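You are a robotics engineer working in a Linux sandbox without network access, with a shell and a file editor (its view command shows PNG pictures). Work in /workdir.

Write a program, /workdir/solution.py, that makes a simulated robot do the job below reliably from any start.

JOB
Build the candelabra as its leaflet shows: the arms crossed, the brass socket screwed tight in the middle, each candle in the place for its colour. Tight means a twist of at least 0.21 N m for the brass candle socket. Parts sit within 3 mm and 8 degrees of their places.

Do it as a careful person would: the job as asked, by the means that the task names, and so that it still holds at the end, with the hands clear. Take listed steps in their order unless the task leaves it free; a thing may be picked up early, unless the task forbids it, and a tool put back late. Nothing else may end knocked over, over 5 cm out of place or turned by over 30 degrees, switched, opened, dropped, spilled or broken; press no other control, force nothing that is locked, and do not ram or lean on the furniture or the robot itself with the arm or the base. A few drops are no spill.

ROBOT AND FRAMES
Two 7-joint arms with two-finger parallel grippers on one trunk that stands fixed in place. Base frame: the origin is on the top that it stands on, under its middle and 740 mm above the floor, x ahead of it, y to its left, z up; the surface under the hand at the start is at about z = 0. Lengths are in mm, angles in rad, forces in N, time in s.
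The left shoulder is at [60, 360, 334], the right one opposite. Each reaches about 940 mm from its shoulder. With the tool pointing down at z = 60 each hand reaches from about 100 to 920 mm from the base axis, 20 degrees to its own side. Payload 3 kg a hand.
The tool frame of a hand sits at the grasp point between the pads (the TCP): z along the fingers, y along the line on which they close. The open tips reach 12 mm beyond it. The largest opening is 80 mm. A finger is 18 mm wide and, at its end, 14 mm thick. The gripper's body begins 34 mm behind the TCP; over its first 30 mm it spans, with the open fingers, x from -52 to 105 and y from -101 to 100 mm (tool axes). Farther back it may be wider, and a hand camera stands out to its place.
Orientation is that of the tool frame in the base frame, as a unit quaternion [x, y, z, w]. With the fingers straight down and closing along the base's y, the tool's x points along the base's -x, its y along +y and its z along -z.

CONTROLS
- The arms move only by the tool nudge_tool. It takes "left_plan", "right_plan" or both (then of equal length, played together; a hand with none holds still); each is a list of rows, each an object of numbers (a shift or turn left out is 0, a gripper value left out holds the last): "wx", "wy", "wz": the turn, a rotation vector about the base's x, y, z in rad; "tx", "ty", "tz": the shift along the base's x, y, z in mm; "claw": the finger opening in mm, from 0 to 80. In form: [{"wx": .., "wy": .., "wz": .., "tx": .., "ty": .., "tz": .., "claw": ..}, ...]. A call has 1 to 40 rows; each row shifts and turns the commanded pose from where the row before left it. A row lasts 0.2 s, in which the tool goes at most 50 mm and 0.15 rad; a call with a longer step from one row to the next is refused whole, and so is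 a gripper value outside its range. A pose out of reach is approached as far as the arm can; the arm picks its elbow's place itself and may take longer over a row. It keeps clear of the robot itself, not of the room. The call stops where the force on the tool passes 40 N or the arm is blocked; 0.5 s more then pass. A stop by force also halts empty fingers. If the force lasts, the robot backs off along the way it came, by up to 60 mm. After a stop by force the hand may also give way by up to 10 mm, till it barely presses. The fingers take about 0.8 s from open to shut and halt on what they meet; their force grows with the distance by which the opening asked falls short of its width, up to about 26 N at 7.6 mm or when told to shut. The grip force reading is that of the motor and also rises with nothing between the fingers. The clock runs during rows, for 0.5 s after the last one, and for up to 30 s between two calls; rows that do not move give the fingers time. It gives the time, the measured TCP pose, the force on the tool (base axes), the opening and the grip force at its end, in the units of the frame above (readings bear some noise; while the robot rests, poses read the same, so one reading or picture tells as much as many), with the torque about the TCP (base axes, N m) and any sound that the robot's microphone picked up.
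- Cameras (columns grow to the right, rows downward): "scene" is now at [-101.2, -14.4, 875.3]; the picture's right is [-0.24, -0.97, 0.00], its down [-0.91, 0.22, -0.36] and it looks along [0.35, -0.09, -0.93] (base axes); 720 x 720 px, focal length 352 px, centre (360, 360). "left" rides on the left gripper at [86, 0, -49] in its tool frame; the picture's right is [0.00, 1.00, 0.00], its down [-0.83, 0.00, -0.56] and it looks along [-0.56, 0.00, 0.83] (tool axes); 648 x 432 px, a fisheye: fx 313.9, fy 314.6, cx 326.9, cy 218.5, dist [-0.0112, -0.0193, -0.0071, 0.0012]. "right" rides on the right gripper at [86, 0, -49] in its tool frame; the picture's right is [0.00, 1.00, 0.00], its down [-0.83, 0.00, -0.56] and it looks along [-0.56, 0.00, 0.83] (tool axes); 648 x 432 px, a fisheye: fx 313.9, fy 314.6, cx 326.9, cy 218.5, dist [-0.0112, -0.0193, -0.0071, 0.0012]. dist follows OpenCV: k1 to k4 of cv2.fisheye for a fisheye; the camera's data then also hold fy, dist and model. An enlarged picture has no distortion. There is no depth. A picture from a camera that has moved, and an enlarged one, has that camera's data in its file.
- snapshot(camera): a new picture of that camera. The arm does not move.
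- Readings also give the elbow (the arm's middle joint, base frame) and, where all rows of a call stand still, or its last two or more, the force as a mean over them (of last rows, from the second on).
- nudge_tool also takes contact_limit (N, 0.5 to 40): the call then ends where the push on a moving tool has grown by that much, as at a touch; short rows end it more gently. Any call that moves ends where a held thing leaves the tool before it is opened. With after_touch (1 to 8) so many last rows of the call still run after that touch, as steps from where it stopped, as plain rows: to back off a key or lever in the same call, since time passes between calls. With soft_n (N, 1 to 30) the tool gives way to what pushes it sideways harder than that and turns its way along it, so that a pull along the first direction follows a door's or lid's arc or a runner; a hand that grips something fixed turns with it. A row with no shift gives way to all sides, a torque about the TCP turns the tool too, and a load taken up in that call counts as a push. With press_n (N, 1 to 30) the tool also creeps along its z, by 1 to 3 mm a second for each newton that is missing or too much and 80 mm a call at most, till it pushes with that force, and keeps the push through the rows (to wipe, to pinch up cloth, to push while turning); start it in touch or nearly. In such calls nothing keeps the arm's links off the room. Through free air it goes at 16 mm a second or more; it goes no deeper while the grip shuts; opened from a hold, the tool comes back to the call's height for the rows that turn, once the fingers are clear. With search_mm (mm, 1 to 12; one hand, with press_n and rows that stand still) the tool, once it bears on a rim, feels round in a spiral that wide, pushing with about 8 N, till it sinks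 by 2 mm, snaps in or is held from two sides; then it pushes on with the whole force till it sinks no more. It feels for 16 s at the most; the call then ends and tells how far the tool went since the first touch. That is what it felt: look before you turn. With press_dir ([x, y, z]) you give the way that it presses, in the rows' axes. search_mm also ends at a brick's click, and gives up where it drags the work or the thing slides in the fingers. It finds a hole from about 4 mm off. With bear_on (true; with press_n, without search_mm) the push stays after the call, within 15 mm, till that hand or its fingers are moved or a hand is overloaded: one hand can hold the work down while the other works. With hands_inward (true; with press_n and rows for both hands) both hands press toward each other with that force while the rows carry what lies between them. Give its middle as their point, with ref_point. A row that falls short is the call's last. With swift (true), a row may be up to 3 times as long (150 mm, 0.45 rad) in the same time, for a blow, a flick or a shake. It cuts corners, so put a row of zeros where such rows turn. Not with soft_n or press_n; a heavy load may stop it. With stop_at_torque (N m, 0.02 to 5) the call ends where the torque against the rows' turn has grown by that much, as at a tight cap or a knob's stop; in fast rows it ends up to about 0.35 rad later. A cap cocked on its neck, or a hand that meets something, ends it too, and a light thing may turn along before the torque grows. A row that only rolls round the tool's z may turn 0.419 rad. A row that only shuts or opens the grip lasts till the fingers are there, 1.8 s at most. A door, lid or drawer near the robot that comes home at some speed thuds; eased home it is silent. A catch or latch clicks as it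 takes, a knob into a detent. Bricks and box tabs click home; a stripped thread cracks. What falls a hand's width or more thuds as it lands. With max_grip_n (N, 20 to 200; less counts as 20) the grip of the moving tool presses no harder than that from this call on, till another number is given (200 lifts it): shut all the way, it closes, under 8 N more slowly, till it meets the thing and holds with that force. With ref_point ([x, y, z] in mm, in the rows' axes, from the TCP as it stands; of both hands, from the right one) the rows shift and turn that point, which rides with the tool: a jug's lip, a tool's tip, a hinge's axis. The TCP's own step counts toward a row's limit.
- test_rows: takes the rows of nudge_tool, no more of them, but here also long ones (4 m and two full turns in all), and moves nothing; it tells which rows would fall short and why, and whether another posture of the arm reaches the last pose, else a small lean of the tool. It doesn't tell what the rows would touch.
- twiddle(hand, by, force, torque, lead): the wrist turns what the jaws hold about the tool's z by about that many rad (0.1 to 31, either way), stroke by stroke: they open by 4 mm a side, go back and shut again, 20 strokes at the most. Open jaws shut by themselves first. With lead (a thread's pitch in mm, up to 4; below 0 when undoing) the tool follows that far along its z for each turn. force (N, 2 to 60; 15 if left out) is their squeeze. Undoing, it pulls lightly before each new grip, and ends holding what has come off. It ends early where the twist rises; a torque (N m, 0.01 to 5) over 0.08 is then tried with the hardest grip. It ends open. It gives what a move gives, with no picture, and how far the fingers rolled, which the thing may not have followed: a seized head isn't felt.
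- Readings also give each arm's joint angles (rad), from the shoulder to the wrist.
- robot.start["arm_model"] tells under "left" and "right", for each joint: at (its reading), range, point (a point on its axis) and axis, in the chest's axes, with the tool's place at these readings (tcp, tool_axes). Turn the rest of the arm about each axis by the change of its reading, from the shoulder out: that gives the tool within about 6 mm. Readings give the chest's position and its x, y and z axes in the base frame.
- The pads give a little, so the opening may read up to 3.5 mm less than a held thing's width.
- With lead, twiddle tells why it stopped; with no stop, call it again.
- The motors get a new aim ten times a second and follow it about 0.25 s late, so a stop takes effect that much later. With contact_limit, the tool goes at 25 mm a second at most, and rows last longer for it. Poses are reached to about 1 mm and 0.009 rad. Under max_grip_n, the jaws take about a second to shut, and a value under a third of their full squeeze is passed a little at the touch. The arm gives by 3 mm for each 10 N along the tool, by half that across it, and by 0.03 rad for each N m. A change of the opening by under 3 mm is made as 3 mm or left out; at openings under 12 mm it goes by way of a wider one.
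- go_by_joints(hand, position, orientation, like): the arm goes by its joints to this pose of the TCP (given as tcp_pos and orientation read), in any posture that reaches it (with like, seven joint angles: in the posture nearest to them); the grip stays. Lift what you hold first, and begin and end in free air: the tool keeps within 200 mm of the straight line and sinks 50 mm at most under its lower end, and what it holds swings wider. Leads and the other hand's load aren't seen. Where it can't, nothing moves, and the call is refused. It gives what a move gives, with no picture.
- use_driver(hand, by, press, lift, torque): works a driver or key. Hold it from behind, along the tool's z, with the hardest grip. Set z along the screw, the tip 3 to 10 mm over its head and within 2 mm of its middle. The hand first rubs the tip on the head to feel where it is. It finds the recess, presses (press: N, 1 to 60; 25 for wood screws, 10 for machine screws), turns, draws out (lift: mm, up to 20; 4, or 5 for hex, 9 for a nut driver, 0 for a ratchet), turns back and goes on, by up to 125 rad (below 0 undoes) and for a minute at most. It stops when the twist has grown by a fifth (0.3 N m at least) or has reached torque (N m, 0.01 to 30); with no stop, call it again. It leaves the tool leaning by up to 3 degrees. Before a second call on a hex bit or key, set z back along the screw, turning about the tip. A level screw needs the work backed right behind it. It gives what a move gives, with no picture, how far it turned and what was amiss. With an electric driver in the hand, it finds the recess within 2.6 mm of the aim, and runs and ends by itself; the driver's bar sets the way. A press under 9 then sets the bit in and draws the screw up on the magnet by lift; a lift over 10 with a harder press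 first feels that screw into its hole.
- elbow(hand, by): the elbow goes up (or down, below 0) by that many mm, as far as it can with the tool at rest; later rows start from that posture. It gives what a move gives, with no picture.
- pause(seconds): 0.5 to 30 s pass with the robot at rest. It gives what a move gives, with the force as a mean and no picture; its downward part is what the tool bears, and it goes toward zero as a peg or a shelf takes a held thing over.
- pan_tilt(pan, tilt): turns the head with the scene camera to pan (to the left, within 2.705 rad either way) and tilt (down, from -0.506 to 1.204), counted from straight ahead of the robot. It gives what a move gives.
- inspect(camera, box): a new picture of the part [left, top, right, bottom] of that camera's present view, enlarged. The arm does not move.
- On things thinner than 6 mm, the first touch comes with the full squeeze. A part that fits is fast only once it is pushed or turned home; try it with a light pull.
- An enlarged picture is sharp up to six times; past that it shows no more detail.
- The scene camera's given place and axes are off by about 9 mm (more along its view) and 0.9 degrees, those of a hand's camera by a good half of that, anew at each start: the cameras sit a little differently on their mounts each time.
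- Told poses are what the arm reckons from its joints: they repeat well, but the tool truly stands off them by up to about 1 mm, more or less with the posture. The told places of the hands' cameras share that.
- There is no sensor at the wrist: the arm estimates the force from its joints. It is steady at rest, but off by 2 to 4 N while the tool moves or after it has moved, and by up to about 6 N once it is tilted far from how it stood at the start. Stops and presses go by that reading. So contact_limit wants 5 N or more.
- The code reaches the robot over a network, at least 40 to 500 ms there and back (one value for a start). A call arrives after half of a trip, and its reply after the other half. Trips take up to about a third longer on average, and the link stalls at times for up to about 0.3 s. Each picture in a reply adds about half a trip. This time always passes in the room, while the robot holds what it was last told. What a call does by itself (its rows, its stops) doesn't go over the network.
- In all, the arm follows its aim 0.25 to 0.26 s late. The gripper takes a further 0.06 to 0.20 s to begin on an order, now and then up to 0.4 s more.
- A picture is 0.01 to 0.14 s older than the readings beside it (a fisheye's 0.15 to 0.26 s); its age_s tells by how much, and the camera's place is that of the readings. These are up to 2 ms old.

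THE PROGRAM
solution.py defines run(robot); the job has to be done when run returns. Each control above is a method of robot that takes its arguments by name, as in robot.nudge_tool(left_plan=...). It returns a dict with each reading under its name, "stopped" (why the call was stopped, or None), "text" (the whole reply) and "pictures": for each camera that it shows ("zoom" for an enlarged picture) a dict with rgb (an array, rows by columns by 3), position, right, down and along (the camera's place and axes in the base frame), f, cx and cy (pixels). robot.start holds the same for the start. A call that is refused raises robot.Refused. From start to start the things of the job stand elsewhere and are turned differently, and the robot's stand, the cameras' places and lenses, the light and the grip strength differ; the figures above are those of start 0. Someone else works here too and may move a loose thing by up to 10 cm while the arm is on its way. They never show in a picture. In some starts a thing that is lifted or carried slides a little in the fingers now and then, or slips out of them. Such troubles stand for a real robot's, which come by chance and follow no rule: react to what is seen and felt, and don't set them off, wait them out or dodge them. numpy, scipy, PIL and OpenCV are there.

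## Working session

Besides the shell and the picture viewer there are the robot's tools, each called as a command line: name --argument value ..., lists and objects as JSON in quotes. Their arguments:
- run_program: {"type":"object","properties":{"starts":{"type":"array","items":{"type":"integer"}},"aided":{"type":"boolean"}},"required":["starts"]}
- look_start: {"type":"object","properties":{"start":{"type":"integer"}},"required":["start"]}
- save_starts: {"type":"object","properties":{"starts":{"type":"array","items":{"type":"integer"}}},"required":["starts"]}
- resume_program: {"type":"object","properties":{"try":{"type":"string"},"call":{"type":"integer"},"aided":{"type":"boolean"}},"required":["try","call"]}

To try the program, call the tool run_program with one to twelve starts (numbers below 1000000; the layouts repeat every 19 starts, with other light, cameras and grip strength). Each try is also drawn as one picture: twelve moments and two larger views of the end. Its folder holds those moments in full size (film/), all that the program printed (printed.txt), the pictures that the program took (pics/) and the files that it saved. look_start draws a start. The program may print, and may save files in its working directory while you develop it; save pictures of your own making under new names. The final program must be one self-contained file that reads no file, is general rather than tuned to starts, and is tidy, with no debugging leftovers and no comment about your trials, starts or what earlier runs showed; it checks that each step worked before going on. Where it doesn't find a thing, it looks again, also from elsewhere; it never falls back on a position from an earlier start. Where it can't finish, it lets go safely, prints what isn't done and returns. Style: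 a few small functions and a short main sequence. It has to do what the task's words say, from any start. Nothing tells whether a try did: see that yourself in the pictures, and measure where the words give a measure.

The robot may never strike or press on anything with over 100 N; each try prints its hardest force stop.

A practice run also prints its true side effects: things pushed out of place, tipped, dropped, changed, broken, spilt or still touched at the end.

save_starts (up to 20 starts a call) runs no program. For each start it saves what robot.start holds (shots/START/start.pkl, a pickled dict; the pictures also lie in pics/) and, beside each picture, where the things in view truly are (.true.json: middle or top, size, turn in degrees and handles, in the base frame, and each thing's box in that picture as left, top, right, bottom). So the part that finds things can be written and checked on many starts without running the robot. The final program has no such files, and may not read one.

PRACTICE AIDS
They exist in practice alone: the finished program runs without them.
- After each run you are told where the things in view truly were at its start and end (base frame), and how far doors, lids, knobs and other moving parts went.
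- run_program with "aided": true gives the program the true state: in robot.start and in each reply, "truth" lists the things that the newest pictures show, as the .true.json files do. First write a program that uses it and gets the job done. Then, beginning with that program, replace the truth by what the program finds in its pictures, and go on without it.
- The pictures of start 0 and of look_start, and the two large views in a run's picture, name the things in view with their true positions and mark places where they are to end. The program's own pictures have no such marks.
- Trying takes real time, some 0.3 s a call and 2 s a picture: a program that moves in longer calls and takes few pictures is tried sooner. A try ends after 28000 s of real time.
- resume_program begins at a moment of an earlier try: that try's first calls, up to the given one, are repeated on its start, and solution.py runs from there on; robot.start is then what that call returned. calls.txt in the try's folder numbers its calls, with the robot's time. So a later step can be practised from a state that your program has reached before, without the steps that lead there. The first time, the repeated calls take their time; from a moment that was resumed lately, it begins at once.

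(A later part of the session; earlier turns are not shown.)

```bash
cd /workdir; cat src/g_cell*
```

```text
# ---------------------------------------------------------------- planning moves

HEADINGS = np.arange(24) * np.pi / 12
TILTS = (0, 0.25, 0.5, 0.6, -0.25, -0.5, -0.7, -0.9, -1.05)
SKEWS = np.add.outer((0, np.pi), (-0.5, -0.25, 0, 0.25, 0.5)).ravel()
HOVER = 50
NOTHING = np.zeros((0, 4))


class Cell:
    """The two hands and what is known to stand on the table."""

    def __init__(self, robot):
        self.hands = [Hand(robot, side) for side in SIDES]
        self.troubles = (Setback, robot.Refused)
        self.room = np.vstack([TRUNK, chain((560, -760, 150), (560, 760, 150), 150, 28), (600 + FAR, 0, 0, FAR)])
        self.parts, self.handled, self.views = [], None, []
        self.setbacks, self.site_ready = 0, False
        self.tried, self.failed = [], []    # tool poses of this attempt at a step, and of those that went wrong

    @property
    def foot(self):
        return next((part for part in self.parts if part.kind is FOOT), None)

    def put_foot(self, frame):
        """Notes where the foot stands, with all that is seated on it."""
        change = upright(frame[:3, 3] * (1, 1, 0), yaw_of(frame)) @ inv(self.foot.frame)
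        for part in self.built():
            part.frame = change @ part.frame

    def put_seat(self, seat, at):
        """Notes where a seat is found: its arm turns on the stem, and the foot moves by the rest."""
        if seat.arm:
            stem = pose(self.foot.frame[:3, 3])
            angle = bearing(at - stem[:3, 3]) - bearing(self.place(seat)[:3, 3] - stem[:3, 3])
            for part in self.parts:
                if part.seat and seat.arm in (part.seat, part.seat.arm):
                    part.frame = rolled(stem, angle) @ inv(stem) @ part.frame
        self.put_foot(shifted(self.foot.frame, at - self.place(seat)[:3, 3]))

    def built(self):
        return [part for part in self.parts if part.seat or part.kind is FOOT]

    def seated(self, seat):
        return next((part for part in self.parts if part.seat is seat), None)

    def place(self, seat):
        """Where a seat is now. The arms have some play on the stem."""
        arm = seat.arm and self.seated(seat.arm)
        return (arm.frame @ inv(seat.arm.place) if arm else self.foot.frame) @ seat.place

    def loose(self, kind):
        return [part for part in self.parts if part.kind is kind and not part.seat]

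    def missing(self):
        needed = Counter([FOOT, RACK] + [seat.kind for seat in STEPS])
        return list((needed - Counter(part.kind for part in self.parts)).elements())

    def floor(self):
        """The height over which the hands are clear of the things that have not been found."""
        return max((kind.height + 15 for kind in self.missing()), default=0)

    def held(self):
        return next((hand.part for hand in self.hands if hand.part), None)

    def ready_first(self):
        return sorted(self.hands, key=Hand.parked)

    def other(self, hand):
        return self.hands[hand is self.hands[0]]

    def things(self, *without):
        """The balls of the room and of the parts on the table."""
        return np.vstack([self.room] + [part.balls() for part in self.parts if part not in without])

    def obstacles(self, hand, *without):
        """What stands in a hand's way while the other arm is parked."""
        return np.vstack([self.things(hand.part, *without), self.other(hand).body(PARKED)])


def find_way(cell, hand, q, after=None):
    """A clear way to a posture: from where the arm is, or from the pick of a move with its part in the fingers."""
    part = after.part if after else hand.part
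    load = np.vstack([fingers(part.kind.width), placed(inv(after.grasp), part.kind.balls)]) if after else hand.load()
    obstacles = np.vstack([cell.things(part, cell.other(hand).part), cell.other(hand).body()])
    way = route(hand.side, after.pick if after else hand.joints, q, obstacles, cell.floor(), load, hand.trail)
    if way is not None and len(way) > 2:
        hand.trail = [*hand.trail[-10:], *way]
    return way


def travel(cell, hand, q, goal=None):
    """Takes an arm to a posture by a clear way."""
    way, hand.hover = find_way(cell, hand, q), 0
    if way is None:
        raise Setback('no clear way for the %s arm' % hand.side)
    for n in range(1, len(way)):
        hand.swing(way[n - 1], way[n], goal if n == len(way) - 1 else None)
    hand.hover = hand.aim[2, 3]


def park(cell, hand):
    if not hand.parked():
        travel(cell, hand, PARKED)


def visit(cell, hand, tool):
    """Takes a hand to a pose in free air, if it can get there."""
    obstacles = np.vstack([TABLE, cell.obstacles(hand)])
    q, strain = posture(hand.side, tool, obstacles, hand.joints)
    if strain > 3 or clearance(placed(tool, np.vstack([PALM, hand.load()])), obstacles) < 15:
        return False
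    park(cell, cell.other(hand))
    if not hand.reaches(tool) or find_way(cell, hand, q) is None:
        return False
    travel(cell, hand, q, tool)
    hand.rest()
    return True


def lookouts(cell, point):
    """Takes the hands in turn to poses over a point of the candelabra."""
    height = max(part.balls()[:, 2].max() for part in cell.built()) + 55
    for aside, hand, off in product((0, 30, -30), cell.ready_first(), (0.8, -0.8, 0, 1.6, -1.6, 2.2, -2.2)):
        if visit(cell, hand, pose((*point[:2], height), pointing(hand.heading_to(point) + off)) @ pose((aside, 0, 0))):
            yield hand


class Reach:
    """Rates tool poses that a hand comes down to from a hover, among given obstacles."""

    def __init__(self, cell, hand, obstacles, gap, hover, touched=TABLE):
        self.cell, self.hand, self.obstacles, self.hover = cell, hand, obstacles, hover
        self.body, self.touched, self.known = np.vstack([PALM, fingers(gap)]), touched, {}

    def __call__(self, tool):
        if label(tool) not in self.known:
            self.known[label(tool)] = self.rate(tool)
        return self.known[label(tool)]

    def rate(self, tool):
        """The cost of a tool pose, and the posture for the hover."""
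        side, way = self.hand.side, np.array([raised(tool, z) for z in np.linspace(0, self.hover, 4)])
        room = clearance(placed(way, self.body), self.obstacles).min()
        if min(room, clearance(placed(tool, PALM), self.touched)) < 3:
            return np.inf, None
        obstacles = np.vstack([TABLE, self.obstacles])
        low, low_strain = posture(side, tool, obstacles)
        high, high_strain = (None, np.inf) if low is None else posture(side, way[-1], obstacles, low)
        if high is None or abs(high - low).max() > 0.9:
            return np.inf, None
        cost = max(low_strain, high_strain) + 0.12 * max(25 - room, 0) + 1.2 * (np.pi - lean_of(tool))
        cost += 3 * sum(norm((tool - past)[:2, 3]) < 25 and norm((tool - past)[:3, :3]) < 0.6 for past in self.cell.failed)
        return cost + 0.05 * abs(high - self.hand.joints).max(), high


def around(point, heading, tilt):
    """The tool pose with the pads' middle at a point, or as low over it as the table lets the finger tips go."""
    x, y, z = point
    return pose((x, y, max(z, 9 * (np.cos(tilt) + abs(np.sin(tilt))) + 1.8)), pointing(heading, tilt)) @ pose((0, 0, -3))


def grasps(part, tilts):
    """Tool poses that hold a part by its sides, or a stubby one by its ends."""
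    kind, axis = part.kind, bearing(part.frame[:, 2])
    if kind is FOOT:
        headings = yaw_of(part.frame) + HEADINGS[::6]
    elif kind.keyed:
        headings = yaw_of(part.frame) + SKEWS
    else:
        headings = axis + HEADINGS[::12] if part.on_side() else HEADINGS
    handles = list(product([carry(part.frame, (0, 0, kind.grip))], headings))
    handles += list(product([part.middle() + (0, 0, 5)], axis + HEADINGS[6::12])) * part.stubby()
    return [around(point, heading, tilt) for (point, heading), tilt in product(handles, tilts)]


def handholds(part):
    """Tool poses by which a part can be towed: a long one by its middle or an end, another by its near side.

    An upright pan is hooked with one of the open fingers."""
    if part.kind.ends:
        ends = carry(part.frame, part.kind.ends)
        return [around(*choice) for choice in product([*ends, part.middle()], bearing(ends[1] - ends[0]) + SKEWS, TILTS)]
    tools = [around(part.middle() - about(2, heading)[:, 0] * 0.23 * part.kind.width * np.sign(tilt), heading, tilt)
             for heading, tilt in product(HEADINGS, TILTS)]
    if part.hooks():
        return [raised(tool, 1.7) @ pose((0, side * (part.opening() / 2 + 7), 0)) for tool, side in product(tools, (-1, 1))]
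    return tools


def poses_of(kind, frame):
    """The poses in which a part fills the same place."""
    return [rolled(frame, yaw) for yaw in ((0, np.pi) if kind.keyed else HEADINGS)]


def seat_reach(cell, hand, seat):
    obstacles = cell.obstacles(hand)
    beside = obstacles[norm(obstacles[:, :2] - cell.place(seat)[:2, 3], axis=1) > 17]
    return Reach(cell, hand, beside, seat.kind.width + 12, seat.entry - seat.drop + 75)


def seat_cost(cell, hand, seat):
    reach = seat_reach(cell, hand, seat)
    return min(reach(tool)[0] for tool in grasps(Part(seat.kind, raised(cell.place(seat), seat.drop)), [0]))


@dataclass(eq=False)
class Move:
    cost: float
    hand: Hand
    part: Part
    grasp: np.ndarray       # the tool in the frame of the part
    pick: np.ndarray        # posture over the part
    goal: np.ndarray        # the part's pose when it is let go
    put: np.ndarray         # posture over the goal

    def stops(self):
        ends = ([] if self.hand.part else [(self.part.frame, self.pick)]) + [(self.goal, self.put)]
        return [tool for frame, q in ends for tool in (frame @ self.grasp, forward(self.hand.side, q)[0])]


def picks(cell, hand, part, tools, extra=NOTHING):
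    """Those of the tool poses in which an empty hand can get hold of a part: cost, grasp and the posture over it."""
    obstacles, found = np.vstack([cell.obstacles(hand, part), extra]), []
    reach = Reach(cell, hand, obstacles, part.opening(), HOVER, np.vstack([TABLE, part.balls()]))
    for tool in tools:
        cost, over = reach(tool)
        if over is not None:
            sight = chain((raised(tool, HOVER) @ hand.camera)[:3, 3], tool[:3, 3], 7, 12)[:9]
            grasp = inv(part.frame) @ tool
            found.append((cost + 3 * (clearance(sight, obstacles) < 0) + 1.5 * abs(grasp[2, 1]) + 0.4 * hand.parked(), grasp, over))
    return found


def pick_cost(cell, part, tilts, hands, extra=NOTHING):
    return min((cost for hand in hands for cost, _, _ in picks(cell, hand, part, grasps(part, tilts), extra)), default=np.inf)


def holds(cell, hand, part, tilts):
    """The picks of a part; while a part is held, only that hold."""
    if hand.part is part:
        return [(0, inv(hand.hold), hand.joints)]
    return [] if cell.held() else picks(cell, hand, part, grasps(part, tilts))


def moves(part, ways, goals, put):
    """The moves that join one of the ways to hold a part with one of its goals."""
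    for (cost, grasp, over_part), goal in product(ways, goals):
        tool = goal @ grasp
        put_cost, over_goal = put(tool) if abs(tool[2, 1]) < 0.2 and tool[2, 2] < 0 else (np.inf, None)
        if over_goal is not None:
            yield Move(cost + put_cost + 0.15 * abs(over_goal - over_part).max(), put.hand, part, grasp, over_part, goal, over_goal)


def cheapest(cell, found):
    """The cheapest move that the robot can make, or None. The hand that it does not need is parked."""
    barred = set()
    for move in sorted(found, key=lambda move: move.cost):
        if label(move.pick) not in barred:
            park(cell, cell.other(move.hand))
            if all(map(move.hand.reaches, move.stops())):
                if find_way(cell, move.hand, move.pick) is not None and find_way(cell, move.hand, move.put, move) is not None:
                    return move
                barred.add(label(move.pick))


def plan_seating(cell, seat):
    """The best way to take a part straight from above and seat it, or None."""
    goals = poses_of(seat.kind, raised(cell.place(seat), seat.drop))
    found = []
    for hand in cell.hands:
        put = seat_reach(cell, hand, seat)
        for part in cell.loose(seat.kind):
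            if not part.lies():
                found += moves(part, holds(cell, hand, part, [0]), goals, put)
    return cheapest(cell, found)


def plan_stroke(cell, socket):
    """The best long clockwise turn that a hand can give the socket, or None."""
    found = []
    for hand in cell.hands:
        reach = table_reach(cell, hand, socket)
        for cost, grasp, over in picks(cell, hand, socket, grasps(socket, [0])):
            q = over
            for angle in HEADINGS[1:12]:
                before, (more, q) = q, reach(rolled(socket.frame, -angle) @ grasp)
                if q is None or abs(q - before).max() > 0.6:
                    break
                cost = max(cost, more)
                found.append(Move(cost + 8 / angle, hand, socket, grasp, over, rolled(socket.frame, -angle), q))
    return cheapest(cell, found)


def finished(foot, seats=STEPS):
    """The balls of the candelabra on a foot."""
    return np.vstack([placed(foot, FOOT.balls)] + [placed(foot @ seat.place, seat.kind.balls) for seat in seats])


def hemmed_in(cell, part, hands):
    """Tells whether none of the hands could take a part straight from above once the candelabra has grown."""
    seats = STEPS[:max(n for n, seat in enumerate(STEPS) if seat.kind is part.kind)]
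    return part.lies() or pick_cost(cell, part, [0], hands, finished(cell.foot.frame, seats)) > 4


def rehearse(cell, foot):
    """How hard it is to reach all seats, and the candles in the rack, with the foot in this pose."""
    trial, cost = copy(cell), 0
    trial.parts = [part for part in cell.parts if part.kind in (RACK, *CANDLES)]
    if clearance(finished(foot), trial.things()) < 12:
        return np.inf
    trial.parts.append(Part(FOOT, foot))
    if any(hemmed_in(trial, part, cell.hands) for kind in CANDLES for part in trial.loose(kind)):
        return np.inf
    for seat in STEPS:
        cost = max(cost, min(seat_cost(trial, hand, seat) for hand in cell.hands))
        trial.parts.append(Part(seat.kind, trial.place(seat), seat))
    return cost


def free_spots(cell, part, obstacles):
    """A few places on the table with much room around them, the nearer the better."""
    spots = grid((200, 400), 20) + (370, 0)
    obstacles = obstacles[obstacles[:, 2] - obstacles[:, 3] < 250]
    gaps, way = cdist(spots, obstacles[:, :2]) - obstacles[:, 3], norm(spots - part.frame[:2, 3], axis=1)
    size = (norm(part.kind.balls[:, :2], axis=1) + part.kind.balls[:, 3]).max()
    tall = obstacles[:, 2] + obstacles[:, 3] > 55
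    merit = np.minimum(gaps.min(1) - size, 40) + np.minimum(gaps[:, tall].min(1), 220 if part is cell.foot else 130) / 2
    merit -= 0.03 * way + 0.5 * np.maximum(300 - cdist(spots, [(60, 360), (60, -360)]).min(1), 0)
    for _ in range(12):
        best = merit.argmax()
        yield np.r_[spots[best], 0]
        merit[norm(spots - spots[best], axis=1) < 70] = -np.inf


def table_reach(cell, hand, part):
    return Reach(cell, hand, cell.obstacles(hand, part), part.opening(), HOVER)


def landings(part, spot):
    """The poses over a spot in which a part may be let go on its way to standing.

    The hand that has turned a part cannot come as low as the table, so the part may have to fall a little."""
    if not part.lies() or part.on_side():
        poses = [pose(spot + (0, 0, part.lies() * max(25 - part.kind.grip, 0)))]
    else:
        poses = [pose(spot + (0, 0, 57), about(0, 1.35) @ about(2, spin)) for spin in HEADINGS]
    return [rolled(frame, yaw) for frame in poses for yaw in HEADINGS]


def stands_up(cell, part, limit):
    """Tells whether a hand can stand a lying part up on the spot at less than this cost."""
    goals = landings(part, part.middle() * (1, 1, 0))
    return any(move.cost < limit for hand in cell.hands
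               for move in moves(part, picks(cell, hand, part, grasps(part, TILTS)), goals, table_reach(cell, hand, part)))


def plan_setting_aside(cell, part, suits):
    """The best way to stand a part on a free spot, one that suits if there is any, or None.

    A lying part that cannot be stood up as it lies is laid down where it can be."""
    kind = part.kind
    ways = {hand: holds(cell, hand, part, TILTS) for hand in cell.hands}
    obstacles = np.vstack([cell.things(*cell.built()) if part is cell.foot else cell.things(part)]
                          + [finished(cell.foot.frame, STEPS[:4])] * (part is not cell.foot))
    spots = list(free_spots(cell, part, obstacles)) * any(ways.values())
    for choosy, lying, spot in product((True, False), sorted({False, part.lies()}), spots):
        laid = shifted(part.frame, spot - part.middle() * (1, 1, 0))
        goals = [rolled(laid, yaw) for yaw in HEADINGS[::2]] if lying else landings(part, spot)
        goals = [goal for goal in goals if clearance(placed(goal, kind.balls), obstacles) > 8]
        if goals and (not choosy or suits(upright(spot))):
            goals = [goal for goal in goals if not lying or stands_up(cell, Part(kind, goal), 7 if choosy else 10)]
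            move = cheapest(cell, [move for hand in cell.hands for move in moves(part, ways[hand], goals, table_reach(cell, hand, part))])
            if move:
                return move


def plan_sliding(cell, part, tools, goals):
    """The best way to move the fingers level from one of the tool poses, as far as to one of the goals, or None."""
    def direct(move):
        way = np.linspace(part.frame, move.goal, 7) @ move.grasp
        body = placed(way, np.vstack([PALM, fingers(part.opening())]))
        return abs(move.put - move.pick).max() < 0.7 and clearance(body, cell.things(part)).min() > 0

    return cheapest(cell, filter(direct, [move for hand in cell.hands for move in moves(
        part, picks(cell, hand, part, tools), goals, table_reach(cell, hand, part))]))


def plan_towing(cell, part):
    """The best way to slide a part to where it is easy to take, or None."""
    def passable(by):
        way = placed(np.linspace(part.frame, shifted(part.frame, by), 12), part.kind.balls)
        gaps, aside = clearance(way, cell.things(part)), abs(way[..., 1]).max(1)
        return by.any() and (part.middle() + by)[0] > 150 and aside[-1] < max(aside[0] + 1, 410) and gaps.min() > min(gaps[0] - 2, 2)

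    goals = [shifted(part.frame, by) for by in filter(passable, grid((140, 140, 0), 70))]
    trial = copy(cell)
    trial.parts = [other for other in cell.parts if other is not part]
    costs = [pick_cost(trial, Part(part.kind, goal), TILTS[::2], cell.hands) for goal in goals]
    for limit in (3, 4.5):
        move = plan_sliding(cell, part, handholds(part), [goal for goal, cost in zip(goals, costs) if cost < limit])
        if move:
            return move
```

```bash
cd /workdir; cat src/h_work* src/k_main*
```

```text
# ---------------------------------------------------------------- handling the parts

LEAD = 1.25     # of the thread
TWIST = 0.26    # N m


def measure(shape, frame, view, reach, slack, yaws=(0,), step=0.7):
    """Fits a shape near the frame where it is expected. Reach is how far to search along each axis."""
    frames = [pose(frame[:3, 3], about(2, yaw) @ frame[:3, :3]) for yaw in yaws]
    return fit(shape, frames, view, grid(reach, step), slack, blur_mm=0.6 * step)


def close_up(hand, kind, frame, radius=42):
    return hand.look(carry(frame, (0, 0, max(kind.height - 30, kind.height / 2))), radius)


def locate(cell, hand, part):
    """Looks closely at a part and corrects its pose."""
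    kind, turns = part.kind, part.kind.keyed or part.on_side()
    view = close_up(hand, kind, part.frame)
    view.cover = np.vstack([NOTHING] + [other.balls() for other in cell.parts if other is not part])
    frame, seen = measure(kind.shape, part.frame, view, (5, 5, 6) if part.seat else (13, 13, 0),
                          (3, 3, 3 if part.seat else 0.5, 0, 0, 0.1 * turns), (-0.08, 0, 0.08) if turns else (0,))
    if seen < (0.4 if kind is PAN else 0.3):
        raise Setback('the %s is not where it was' % kind.name)
    part.frame = frame


def approach(cell, move):
    """Brings the open fingers around a part."""
    hand, part = move.hand, move.part
    cell.handled, cell.tried = part, [part.frame @ move.grasp, move.goal @ move.grasp]
    if abs(hand.gap - part.opening()) > 3:
        hand.jaws(part.opening())
    travel(cell, hand, move.pick, raised(part.frame @ move.grasp, HOVER))
    hand.rest()
    if part.kind.shape:
        locate(cell, hand, part)
    tool = part.frame @ move.grasp
    if hand.glide(raised(tool, 22)):
        hand.probe(22, 5, 10)
    if norm((hand.tool - tool)[:3, 3]) > 3.5:
        raise Setback('the fingers did not get around the ' + part.kind.name)


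def grip(hand, kind, span):
    hand.jaws(0)
    if not (-5.5 < hand.gap + 1 - span < 3.5 if kind.shape else hand.gap > 4):
        hand.jaws(span + 16)
        raise Setback('the fingers missed the ' + kind.name)


def seize(cell, move):
    hand, part = move.hand, move.part
    approach(cell, move)
    grip(hand, part.kind, part.kind.height if abs(move.grasp[2, 1]) > 0.7 else part.kind.width)
    hand.part, hand.hold, hand.span = part, inv(hand.tool) @ part.frame, hand.gap


def take(cell, move):
    """Lifts a part, unless it is held already. It is put back if there is no way out with it."""
    hand = move.hand
    if not hand.part:
        seize(cell, move)
        hand.glide(raised(hand.aim, 45), 12)
        if find_way(cell, hand, move.put) is None:
            hand.probe(45, 5, 8)
            let_go(hand)
            raise Setback('no way out with the ' + move.part.kind.name)


def measure_hold(hand):
    """Finds how the held part sits in the fingers, where it may have slid, leant or turned."""
    kind, axes, pivot = hand.part.kind, hand.tool[:3, :3], pose((0, 0, 3))
    view, fits = hand.look(carry(hand.tool @ hand.hold, (0, 0, kind.height / 2)), 34), []
    offsets = (grid((3, 2, 5), 0.7) + (0, 0, 2)) @ axes.T
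    for yaw in sorted(grid([0.28 * kind.keyed], 0.035)[:, 0], key=abs):
        leans = (0, -0.03, 0.03, -0.07, 0.07, -0.12, 0.12) if kind.keyed else (0, -0.12, 0.12)
        frames = [hand.tool @ pivot @ pose(axes=turn((0, lean, yaw))) @ inv(pivot) @ hand.hold for lean in leans]
        fits.append(fit(kind.shape, frames, view, offsets, (2, 2, 2, 0.01, 0.05, 0.05 * kind.keyed), axes))
    frame, seen = max(fits, key=lambda result: result[1])
    if seen < 0.22:
        raise Setback('the %s does not sit well in the fingers' % kind.name)
    hand.hold = inv(hand.tool) @ frame


def measure_peg(cell, hand, seat, yaw):
    """Looks at the peg from two heights and at the held part. Gives the part's place."""
    peg, top = raised(cell.place(seat), -seat.level), carry(cell.place(seat), (0, 0, seat.entry))
    on_stem = seat.peg is FOOT.shape
    stack = np.vstack([NOTHING] + [part.balls() for part in cell.parts if part.seat and on_stem])
    hand.rest(0.8)
    if seat.kind.keyed:
        measure_hold(hand)
    far = hand.look(top - (0, 0, 75), 80) if on_stem else hand.look(top - (0, 0, 10), 40)
    far.cover = np.vstack([stack, placed(hand.tool, hand.load())])
    slack = (2, 2, 0.6, 0.002, 0.002, 0.05 * on_stem)
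    found, seen = measure(seat.peg, peg, far, (11, 11, 0), slack)
    if seen < 0.25:
        raise Setback('the place for the %s is not where it was' % seat.kind.name)
    shift = (found - peg)[:3, 3] * (1, 1, 0)
    hand.glide(upright(top + shift + (0, 0, 28), yaw) @ inv(hand.hold), rest=3)
    measure_hold(hand)
    near = hand.look(top + shift - (0, 0, 8), 18 if on_stem else 28)
    near.cover = stack[stack[:, 2] < 105]
    found, seen = refine(seat.peg, found, [far, near], slack)
    tip = carry(found, (0, 0, seat.level + seat.entry))
    return upright(tip - (0, 0, seat.entry), yaw + difference(peg, found)[5])


def let_go(hand):
    part, hand.part = hand.part, None
    part.frame = hand.tool @ hand.hold
    hand.jaws(part.opening() - 4)


def lower(cell, hand, seat, yaw):
    """Brings the held part down on its peg. Tells whether it went on."""
    place = measure_peg(cell, hand, seat, yaw)
    if not seat.kind.keyed:
        place = upright(place[:3, 3], yaw_of(hand.tool @ hand.hold))
    hand.glide(raised(place, seat.entry + 7) @ inv(hand.hold), 12)
    hand.probe(seat.entry - seat.drop - seat.thread + 6.5, 2.5, 9 if seat.arm else 14)
    home = place[2, 3] + seat.drop + seat.thread + 3
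    if (hand.tool @ hand.hold)[2, 3] > home:
        hand.feel_in(8)
        place = hand.tool @ hand.hold
    cell.put_seat(seat, place[:3, 3])
    return (hand.tool @ hand.hold)[2, 3] < home


def sighted(hand, kind, place):
    """The pose of a part that is seen to sit in a place, or None."""
    reach, yaws = ((2, 2, 5), np.linspace(-0.1, 0.1, 7)) if kind.keyed else ((4, 4, 5), [0])
    frame, seen = measure(kind.shape, place, close_up(hand, kind, place, 75 if kind.keyed else 42), reach,
                          (1, 1, 3, 0.03, 0.03, 0.1 * kind.keyed), yaws)
    miss = difference(place, frame)
    if seen > 0.25 and norm(miss[:2]) < 5 and abs(miss[2]) < 3.5 and abs(miss[3:]).max() < 0.14:
        return upright(place[:3, 3], yaw_of(frame))


def sits(cell, part, seat, above, *hands):
    """Tells by a picture whether a part sits so far above its seat; in doubt, looks from elsewhere too."""
    place = raised(cell.place(seat), above)
    for hand in concatenated(hands, islice(lookouts(cell, place[:3, 3]), 2)):
        frame = sighted(hand, part.kind, place)
        if frame is not None:
            part.frame, part.seat = frame, seat
            return True
    return False


def put_on(cell, move, seat):
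    hand, part = move.hand, move.part
    travel(cell, hand, move.put, raised(move.goal @ move.grasp, seat.entry - seat.drop + 75))
    for _ in range(4):
        if lower(cell, hand, seat, yaw_of(move.goal)):
            break
        hand.lift()
    else:
        raise Setback('the %s would not go on' % part.kind.name)
    let_go(hand)
    hand.glide(raised(hand.aim, seat.entry - seat.drop + 30), 15, rest=2)
    if not sits(cell, part, seat, seat.thread, hand):
        raise Setback('the %s is not in its place' % part.kind.name)


def bear_on(hand):
    """Grips the socket and bears down on it, so that the foot stays put."""
    grip(hand, BRASS_SOCKET, BRASS_SOCKET.width)
    hand.glide(raised(hand.aim, -4))


def stroke(hand, angle):
    """Turns the socket by an angle. Tells whether it went the whole way."""
    bear_on(hand)
    through = hand.glide(raised(rolled(hand.aim, angle), angle * LEAD / (2 * np.pi)), 12, stop_at_torque=TWIST)
    hand.jaws(BRASS_SOCKET.width + 12)
    return through


def tighten(hand):
    """Turns the socket in small steps till it resists. Gives its twist: the drop in torque as the fingers open."""
    bear_on(hand)
    slack = hand.torque[2]
    for _ in range(14):
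        hand.glide(rolled(hand.aim, -0.05))
        if hand.torque[2] - slack > TWIST + 0.04:
            break
    strained = hand.torque[2]
    hand.jaws(BRASS_SOCKET.width + 12)
    return strained - hand.torque[2]


def screw(cell, seat):
    """Screws the socket down till it is measured to be tight."""
    socket = cell.seated(seat)
    move = plan_stroke(cell, socket)
    if not move:
        raise Setback('no way to turn the brass socket')
    hand, angle = move.hand, difference(socket.frame, move.goal)[5]
    approach(cell, move)
    start, turned = raised(hand.aim, (cell.place(seat) - socket.frame)[2, 3] + 3), 0
    while turned < 45:
        hand.glide(start)
        turned -= angle
        if not stroke(hand, angle) or turned > 30:
            hand.glide(start)
            if tighten(hand) > TWIST:
                hand.glide(raised(hand.aim, 40), 15, rest=2)
                if sits(cell, socket, seat, 0, hand):
                    return
                break
    raise Setback('the brass socket is not down and tight')


def slide(cell, move, opening):
    """Slides a part over the table with the fingers this far open, and forgets it: it may have turned or rolled."""
    approach(cell, move)
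    move.hand.jaws(opening)
    if move.hand.gap < 4:
        move.hand.jaws(move.part.opening())
        raise Setback('the fingers missed the ' + move.part.kind.name)
    move.hand.glide(raised(move.goal @ move.grasp, 1), 5, contact_limit=15)
    move.hand.jaws(move.part.opening())
    move.hand.lift()
    cell.parts.remove(move.part)


def topple(cell, arm):
    """Pushes over an arm that lies on its side, with a finger against the top of its hub."""
    tools = [around((*arm.middle()[:2], 29), *choice) for choice in product(yaw_of(arm.frame) + SKEWS, TILTS)]
    move = plan_sliding(cell, arm, tools, [shifted(arm.frame, -42 * unit(arm.frame[:3, 2] * (1, 1, 0)))])
    if move:
        slide(cell, move, arm.opening())
    return bool(move)


def tow(cell, part):
    """Pulls a part out of a corner."""
    move = plan_towing(cell, part)
    if move:
        slide(cell, move, part.opening() * part.hooks())
    return bool(move)


def relocate(cell, part, suits):
    """Carries a part to a free spot. One that is left to fall over there is forgotten."""
    move = plan_setting_aside(cell, part, suits)
    if not move:
        return False
    hand, tool, inverted = move.hand, move.goal @ move.grasp, part.lies() and not part.on_side()
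    take(cell, move)
    travel(cell, hand, move.put, raised(tool, HOVER))
    hand.glide(raised(tool, 12))
    hand.probe(13, 2.5, 8)
    if part is cell.foot:
        cell.put_foot(move.goal)
    let_go(hand)
    part.frame = move.goal if lean_of(move.goal) > 1 else upright(move.goal[:3, 3] * (1, 1, 0), yaw_of(move.goal))
    part.vetted = not part.lies()
    if inverted:
        cell.parts.remove(part)
    hand.lift()
    return True


def free(cell, part, suits):
    """Carries, tows or topples a part, whichever is safer where it is. Tells whether there was a way."""
    if cell.held() or part is cell.foot:
        return relocate(cell, part, suits)
    if part.kind in ARMS and part.lies():
        return topple(cell, part) or tow(cell, part)
    if pick_cost(cell, part, TILTS, cell.hands) > 5:
        return tow(cell, part) or relocate(cell, part, suits)
    return relocate(cell, part, suits) or tow(cell, part)


def set_aside(cell, part, suits=lambda frame: True):
    """Brings a part nearer to standing on a free spot, or else takes a neighbour out of its way. Tells whether it did."""
    cell.handled = part
    if free(cell, part, suits):
        return True
    gaps = {other: clearance(other.balls(), part.balls()) for kind in KINDS[2:] for other in cell.loose(kind) if other is not part}
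    near = [other for other in sorted(gaps, key=gaps.get) if gaps[other] < 90 and not cell.held()]
    part.vetted = not any(free(cell, other, lambda frame: norm(frame[:3, 3] - part.middle()) > 200) for other in near)
    return not part.vetted
# ---------------------------------------------------------------- the job

def rise(cell):
    """Takes both hands up and back from where they start."""
    for hand in cell.hands:
        x, y, z = hand.aim[:3, 3]
        hand.glide(pose((min(x, 440), y, max(z, 400)), hand.aim[:3, :3]), 40)


def put_down(cell):
    if cell.held() and not set_aside(cell, cell.held()):
        raise Setback('no place to put down the ' + cell.held().kind.name)


def recover(cell):
    """Lifts the hands clear, looks where the foot is and forgets what may have moved."""
    cell.setbacks, cell.failed, cell.tried = cell.setbacks + 1, cell.failed + cell.tried, []
    for hand in cell.hands:
        hand.lift()
    if cell.foot and cell.held() is cell.foot:
        put_down(cell)
    if cell.foot:
        track_foot(cell)
    if cell.site_ready:
        orient(cell)
    if cell.setbacks > 1 or not cell.site_ready:
        put_down(cell)
    doubtful = cell.parts if cell.setbacks % 4 == 0 or cell.handled and cell.handled.kind in CANDLES else [cell.handled]
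    if not cell.held():
        cell.parts = [part for part in cell.parts if part in cell.built() or part.kind in KINDS and part not in doubtful]


def persist(cell, step, *arguments):
    """Does a step, and after a setback takes stock and tries again."""
    cell.setbacks, cell.failed, cell.tried = 0, [], []
    for attempt in range(12):
        try:
            if attempt:
                recover(cell)
            return step(cell, *arguments)
        except cell.troubles as setback:
            print('Setback:', setback)
    raise Setback('gave up after twelve tries')


def prepare(cell):
    rise(cell)
    persist(cell, find_leaflet)
    persist(cell, survey, [FOOT])
    for hand in reversed(cell.hands):
        persist(cell, calibrate, hand)
    persist(cell, find_leaflet)


def choose_site(cell):
    """Chooses the way of the long arm; a foot that stands too cramped is first moved."""
    for limit in (4, 6, np.inf):
        choices = [rolled(cell.foot.frame, yaw) for yaw in (0, np.pi / 2)]
        costs = [rehearse(cell, foot) for foot in choices]
        if min(costs) < limit:
            return cell.put_foot(choices[np.argmin(costs)])
        set_aside(cell, cell.foot, lambda foot: rehearse(cell, foot) < 3)
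        survey(cell, KINDS)
        orient(cell)
    raise Setback('no room for the candelabra')


def clear_for(cell, part, hands):
    """Moves a part toward where one of the hands can take it straight from above. Tells whether anything was moved."""
    moved = set_aside(cell, part, lambda frame: not hemmed_in(cell, Part(part.kind, frame), hands))
    survey(cell, KINDS)
    return moved


def make_room(cell):
    """Settles where the candelabra is to grow, and moves the parts that it would hem in."""
    if not cell.site_ready:
        if not cell.seated(STEPS[1]):
            choose_site(cell)
        for part in cell.parts:
            part.vetted = False
        cell.site_ready = True
    for _ in range(60):
        doubtful = [part for kind in KINDS[2:] for part in cell.loose(kind) if not part.vetted]
        if not doubtful or cell.held():
            return
        doubtful[0].vetted = True
        if hemmed_in(cell, doubtful[0], cell.hands):
            clear_for(cell, doubtful[0], cell.hands)


def dislodge(cell):
    """Takes something unknown that leans on a known part to a free spot, where it may come to rest in a known way."""
    for stray in map(stand_in, lumps(cell)):
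        if not cell.held() and any(clearance(stray.balls(), part.balls()) < 20 for part in cell.parts):
            cell.parts.append(stray)
            return set_aside(cell, stray)


def take_stock(cell, seat):
    """Finds all the parts. One that is not found may have dropped into its seat, or lean on something."""
    if not cell.site_ready:
        orient(cell)
    try:
        survey(cell, KINDS)
    except Setback:
        part = Part(seat.kind, cell.place(seat))
        if cell.missing() != [seat.kind] or not sits(cell, part, seat, seat.thread):
            dislodge(cell)
            raise
        cell.parts.append(part)


def fill(cell, seat):
    """Puts a part in its seat; one that lies or stands awkwardly is first stood on a free spot."""
    take_stock(cell, seat)
    if cell.seated(seat):
        return
    make_room(cell)
    for _ in range(6):
        move = plan_seating(cell, seat)
        if move:
            take(cell, move)
            return put_on(cell, move, seat)
        hands = [hand for hand in cell.hands if seat_cost(cell, hand, seat) < np.inf]
        spares = np.roll([cell.held()] if cell.held() else cell.loose(seat.kind), cell.setbacks)
        if not hands or not any(clear_for(cell, part, hands) for part in spares):
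            break
    raise Setback('no way to bring the %s to its place' % seat.kind.name)


def withdraw(cell):
    """Puts down what is still held and takes the hands away."""
    for hand in cell.ready_first():
        hand.lift()
        put_down(cell)
        park(cell, hand)


def run(robot):
    cell = Cell(robot)
    try:
        prepare(cell)
        for seat in STEPS:
            persist(cell, fill, seat)
            if seat.thread:
                persist(cell, screw, seat)
                persist(cell, orient)
    except cell.troubles as setback:
        print('Not done (%s):' % setback, ', '.join(seat.kind.name for seat in STEPS if not cell.seated(seat)))
    try:
        withdraw(cell)
    except cell.troubles as setback:
        print('The hands are not parked:', setback)
```

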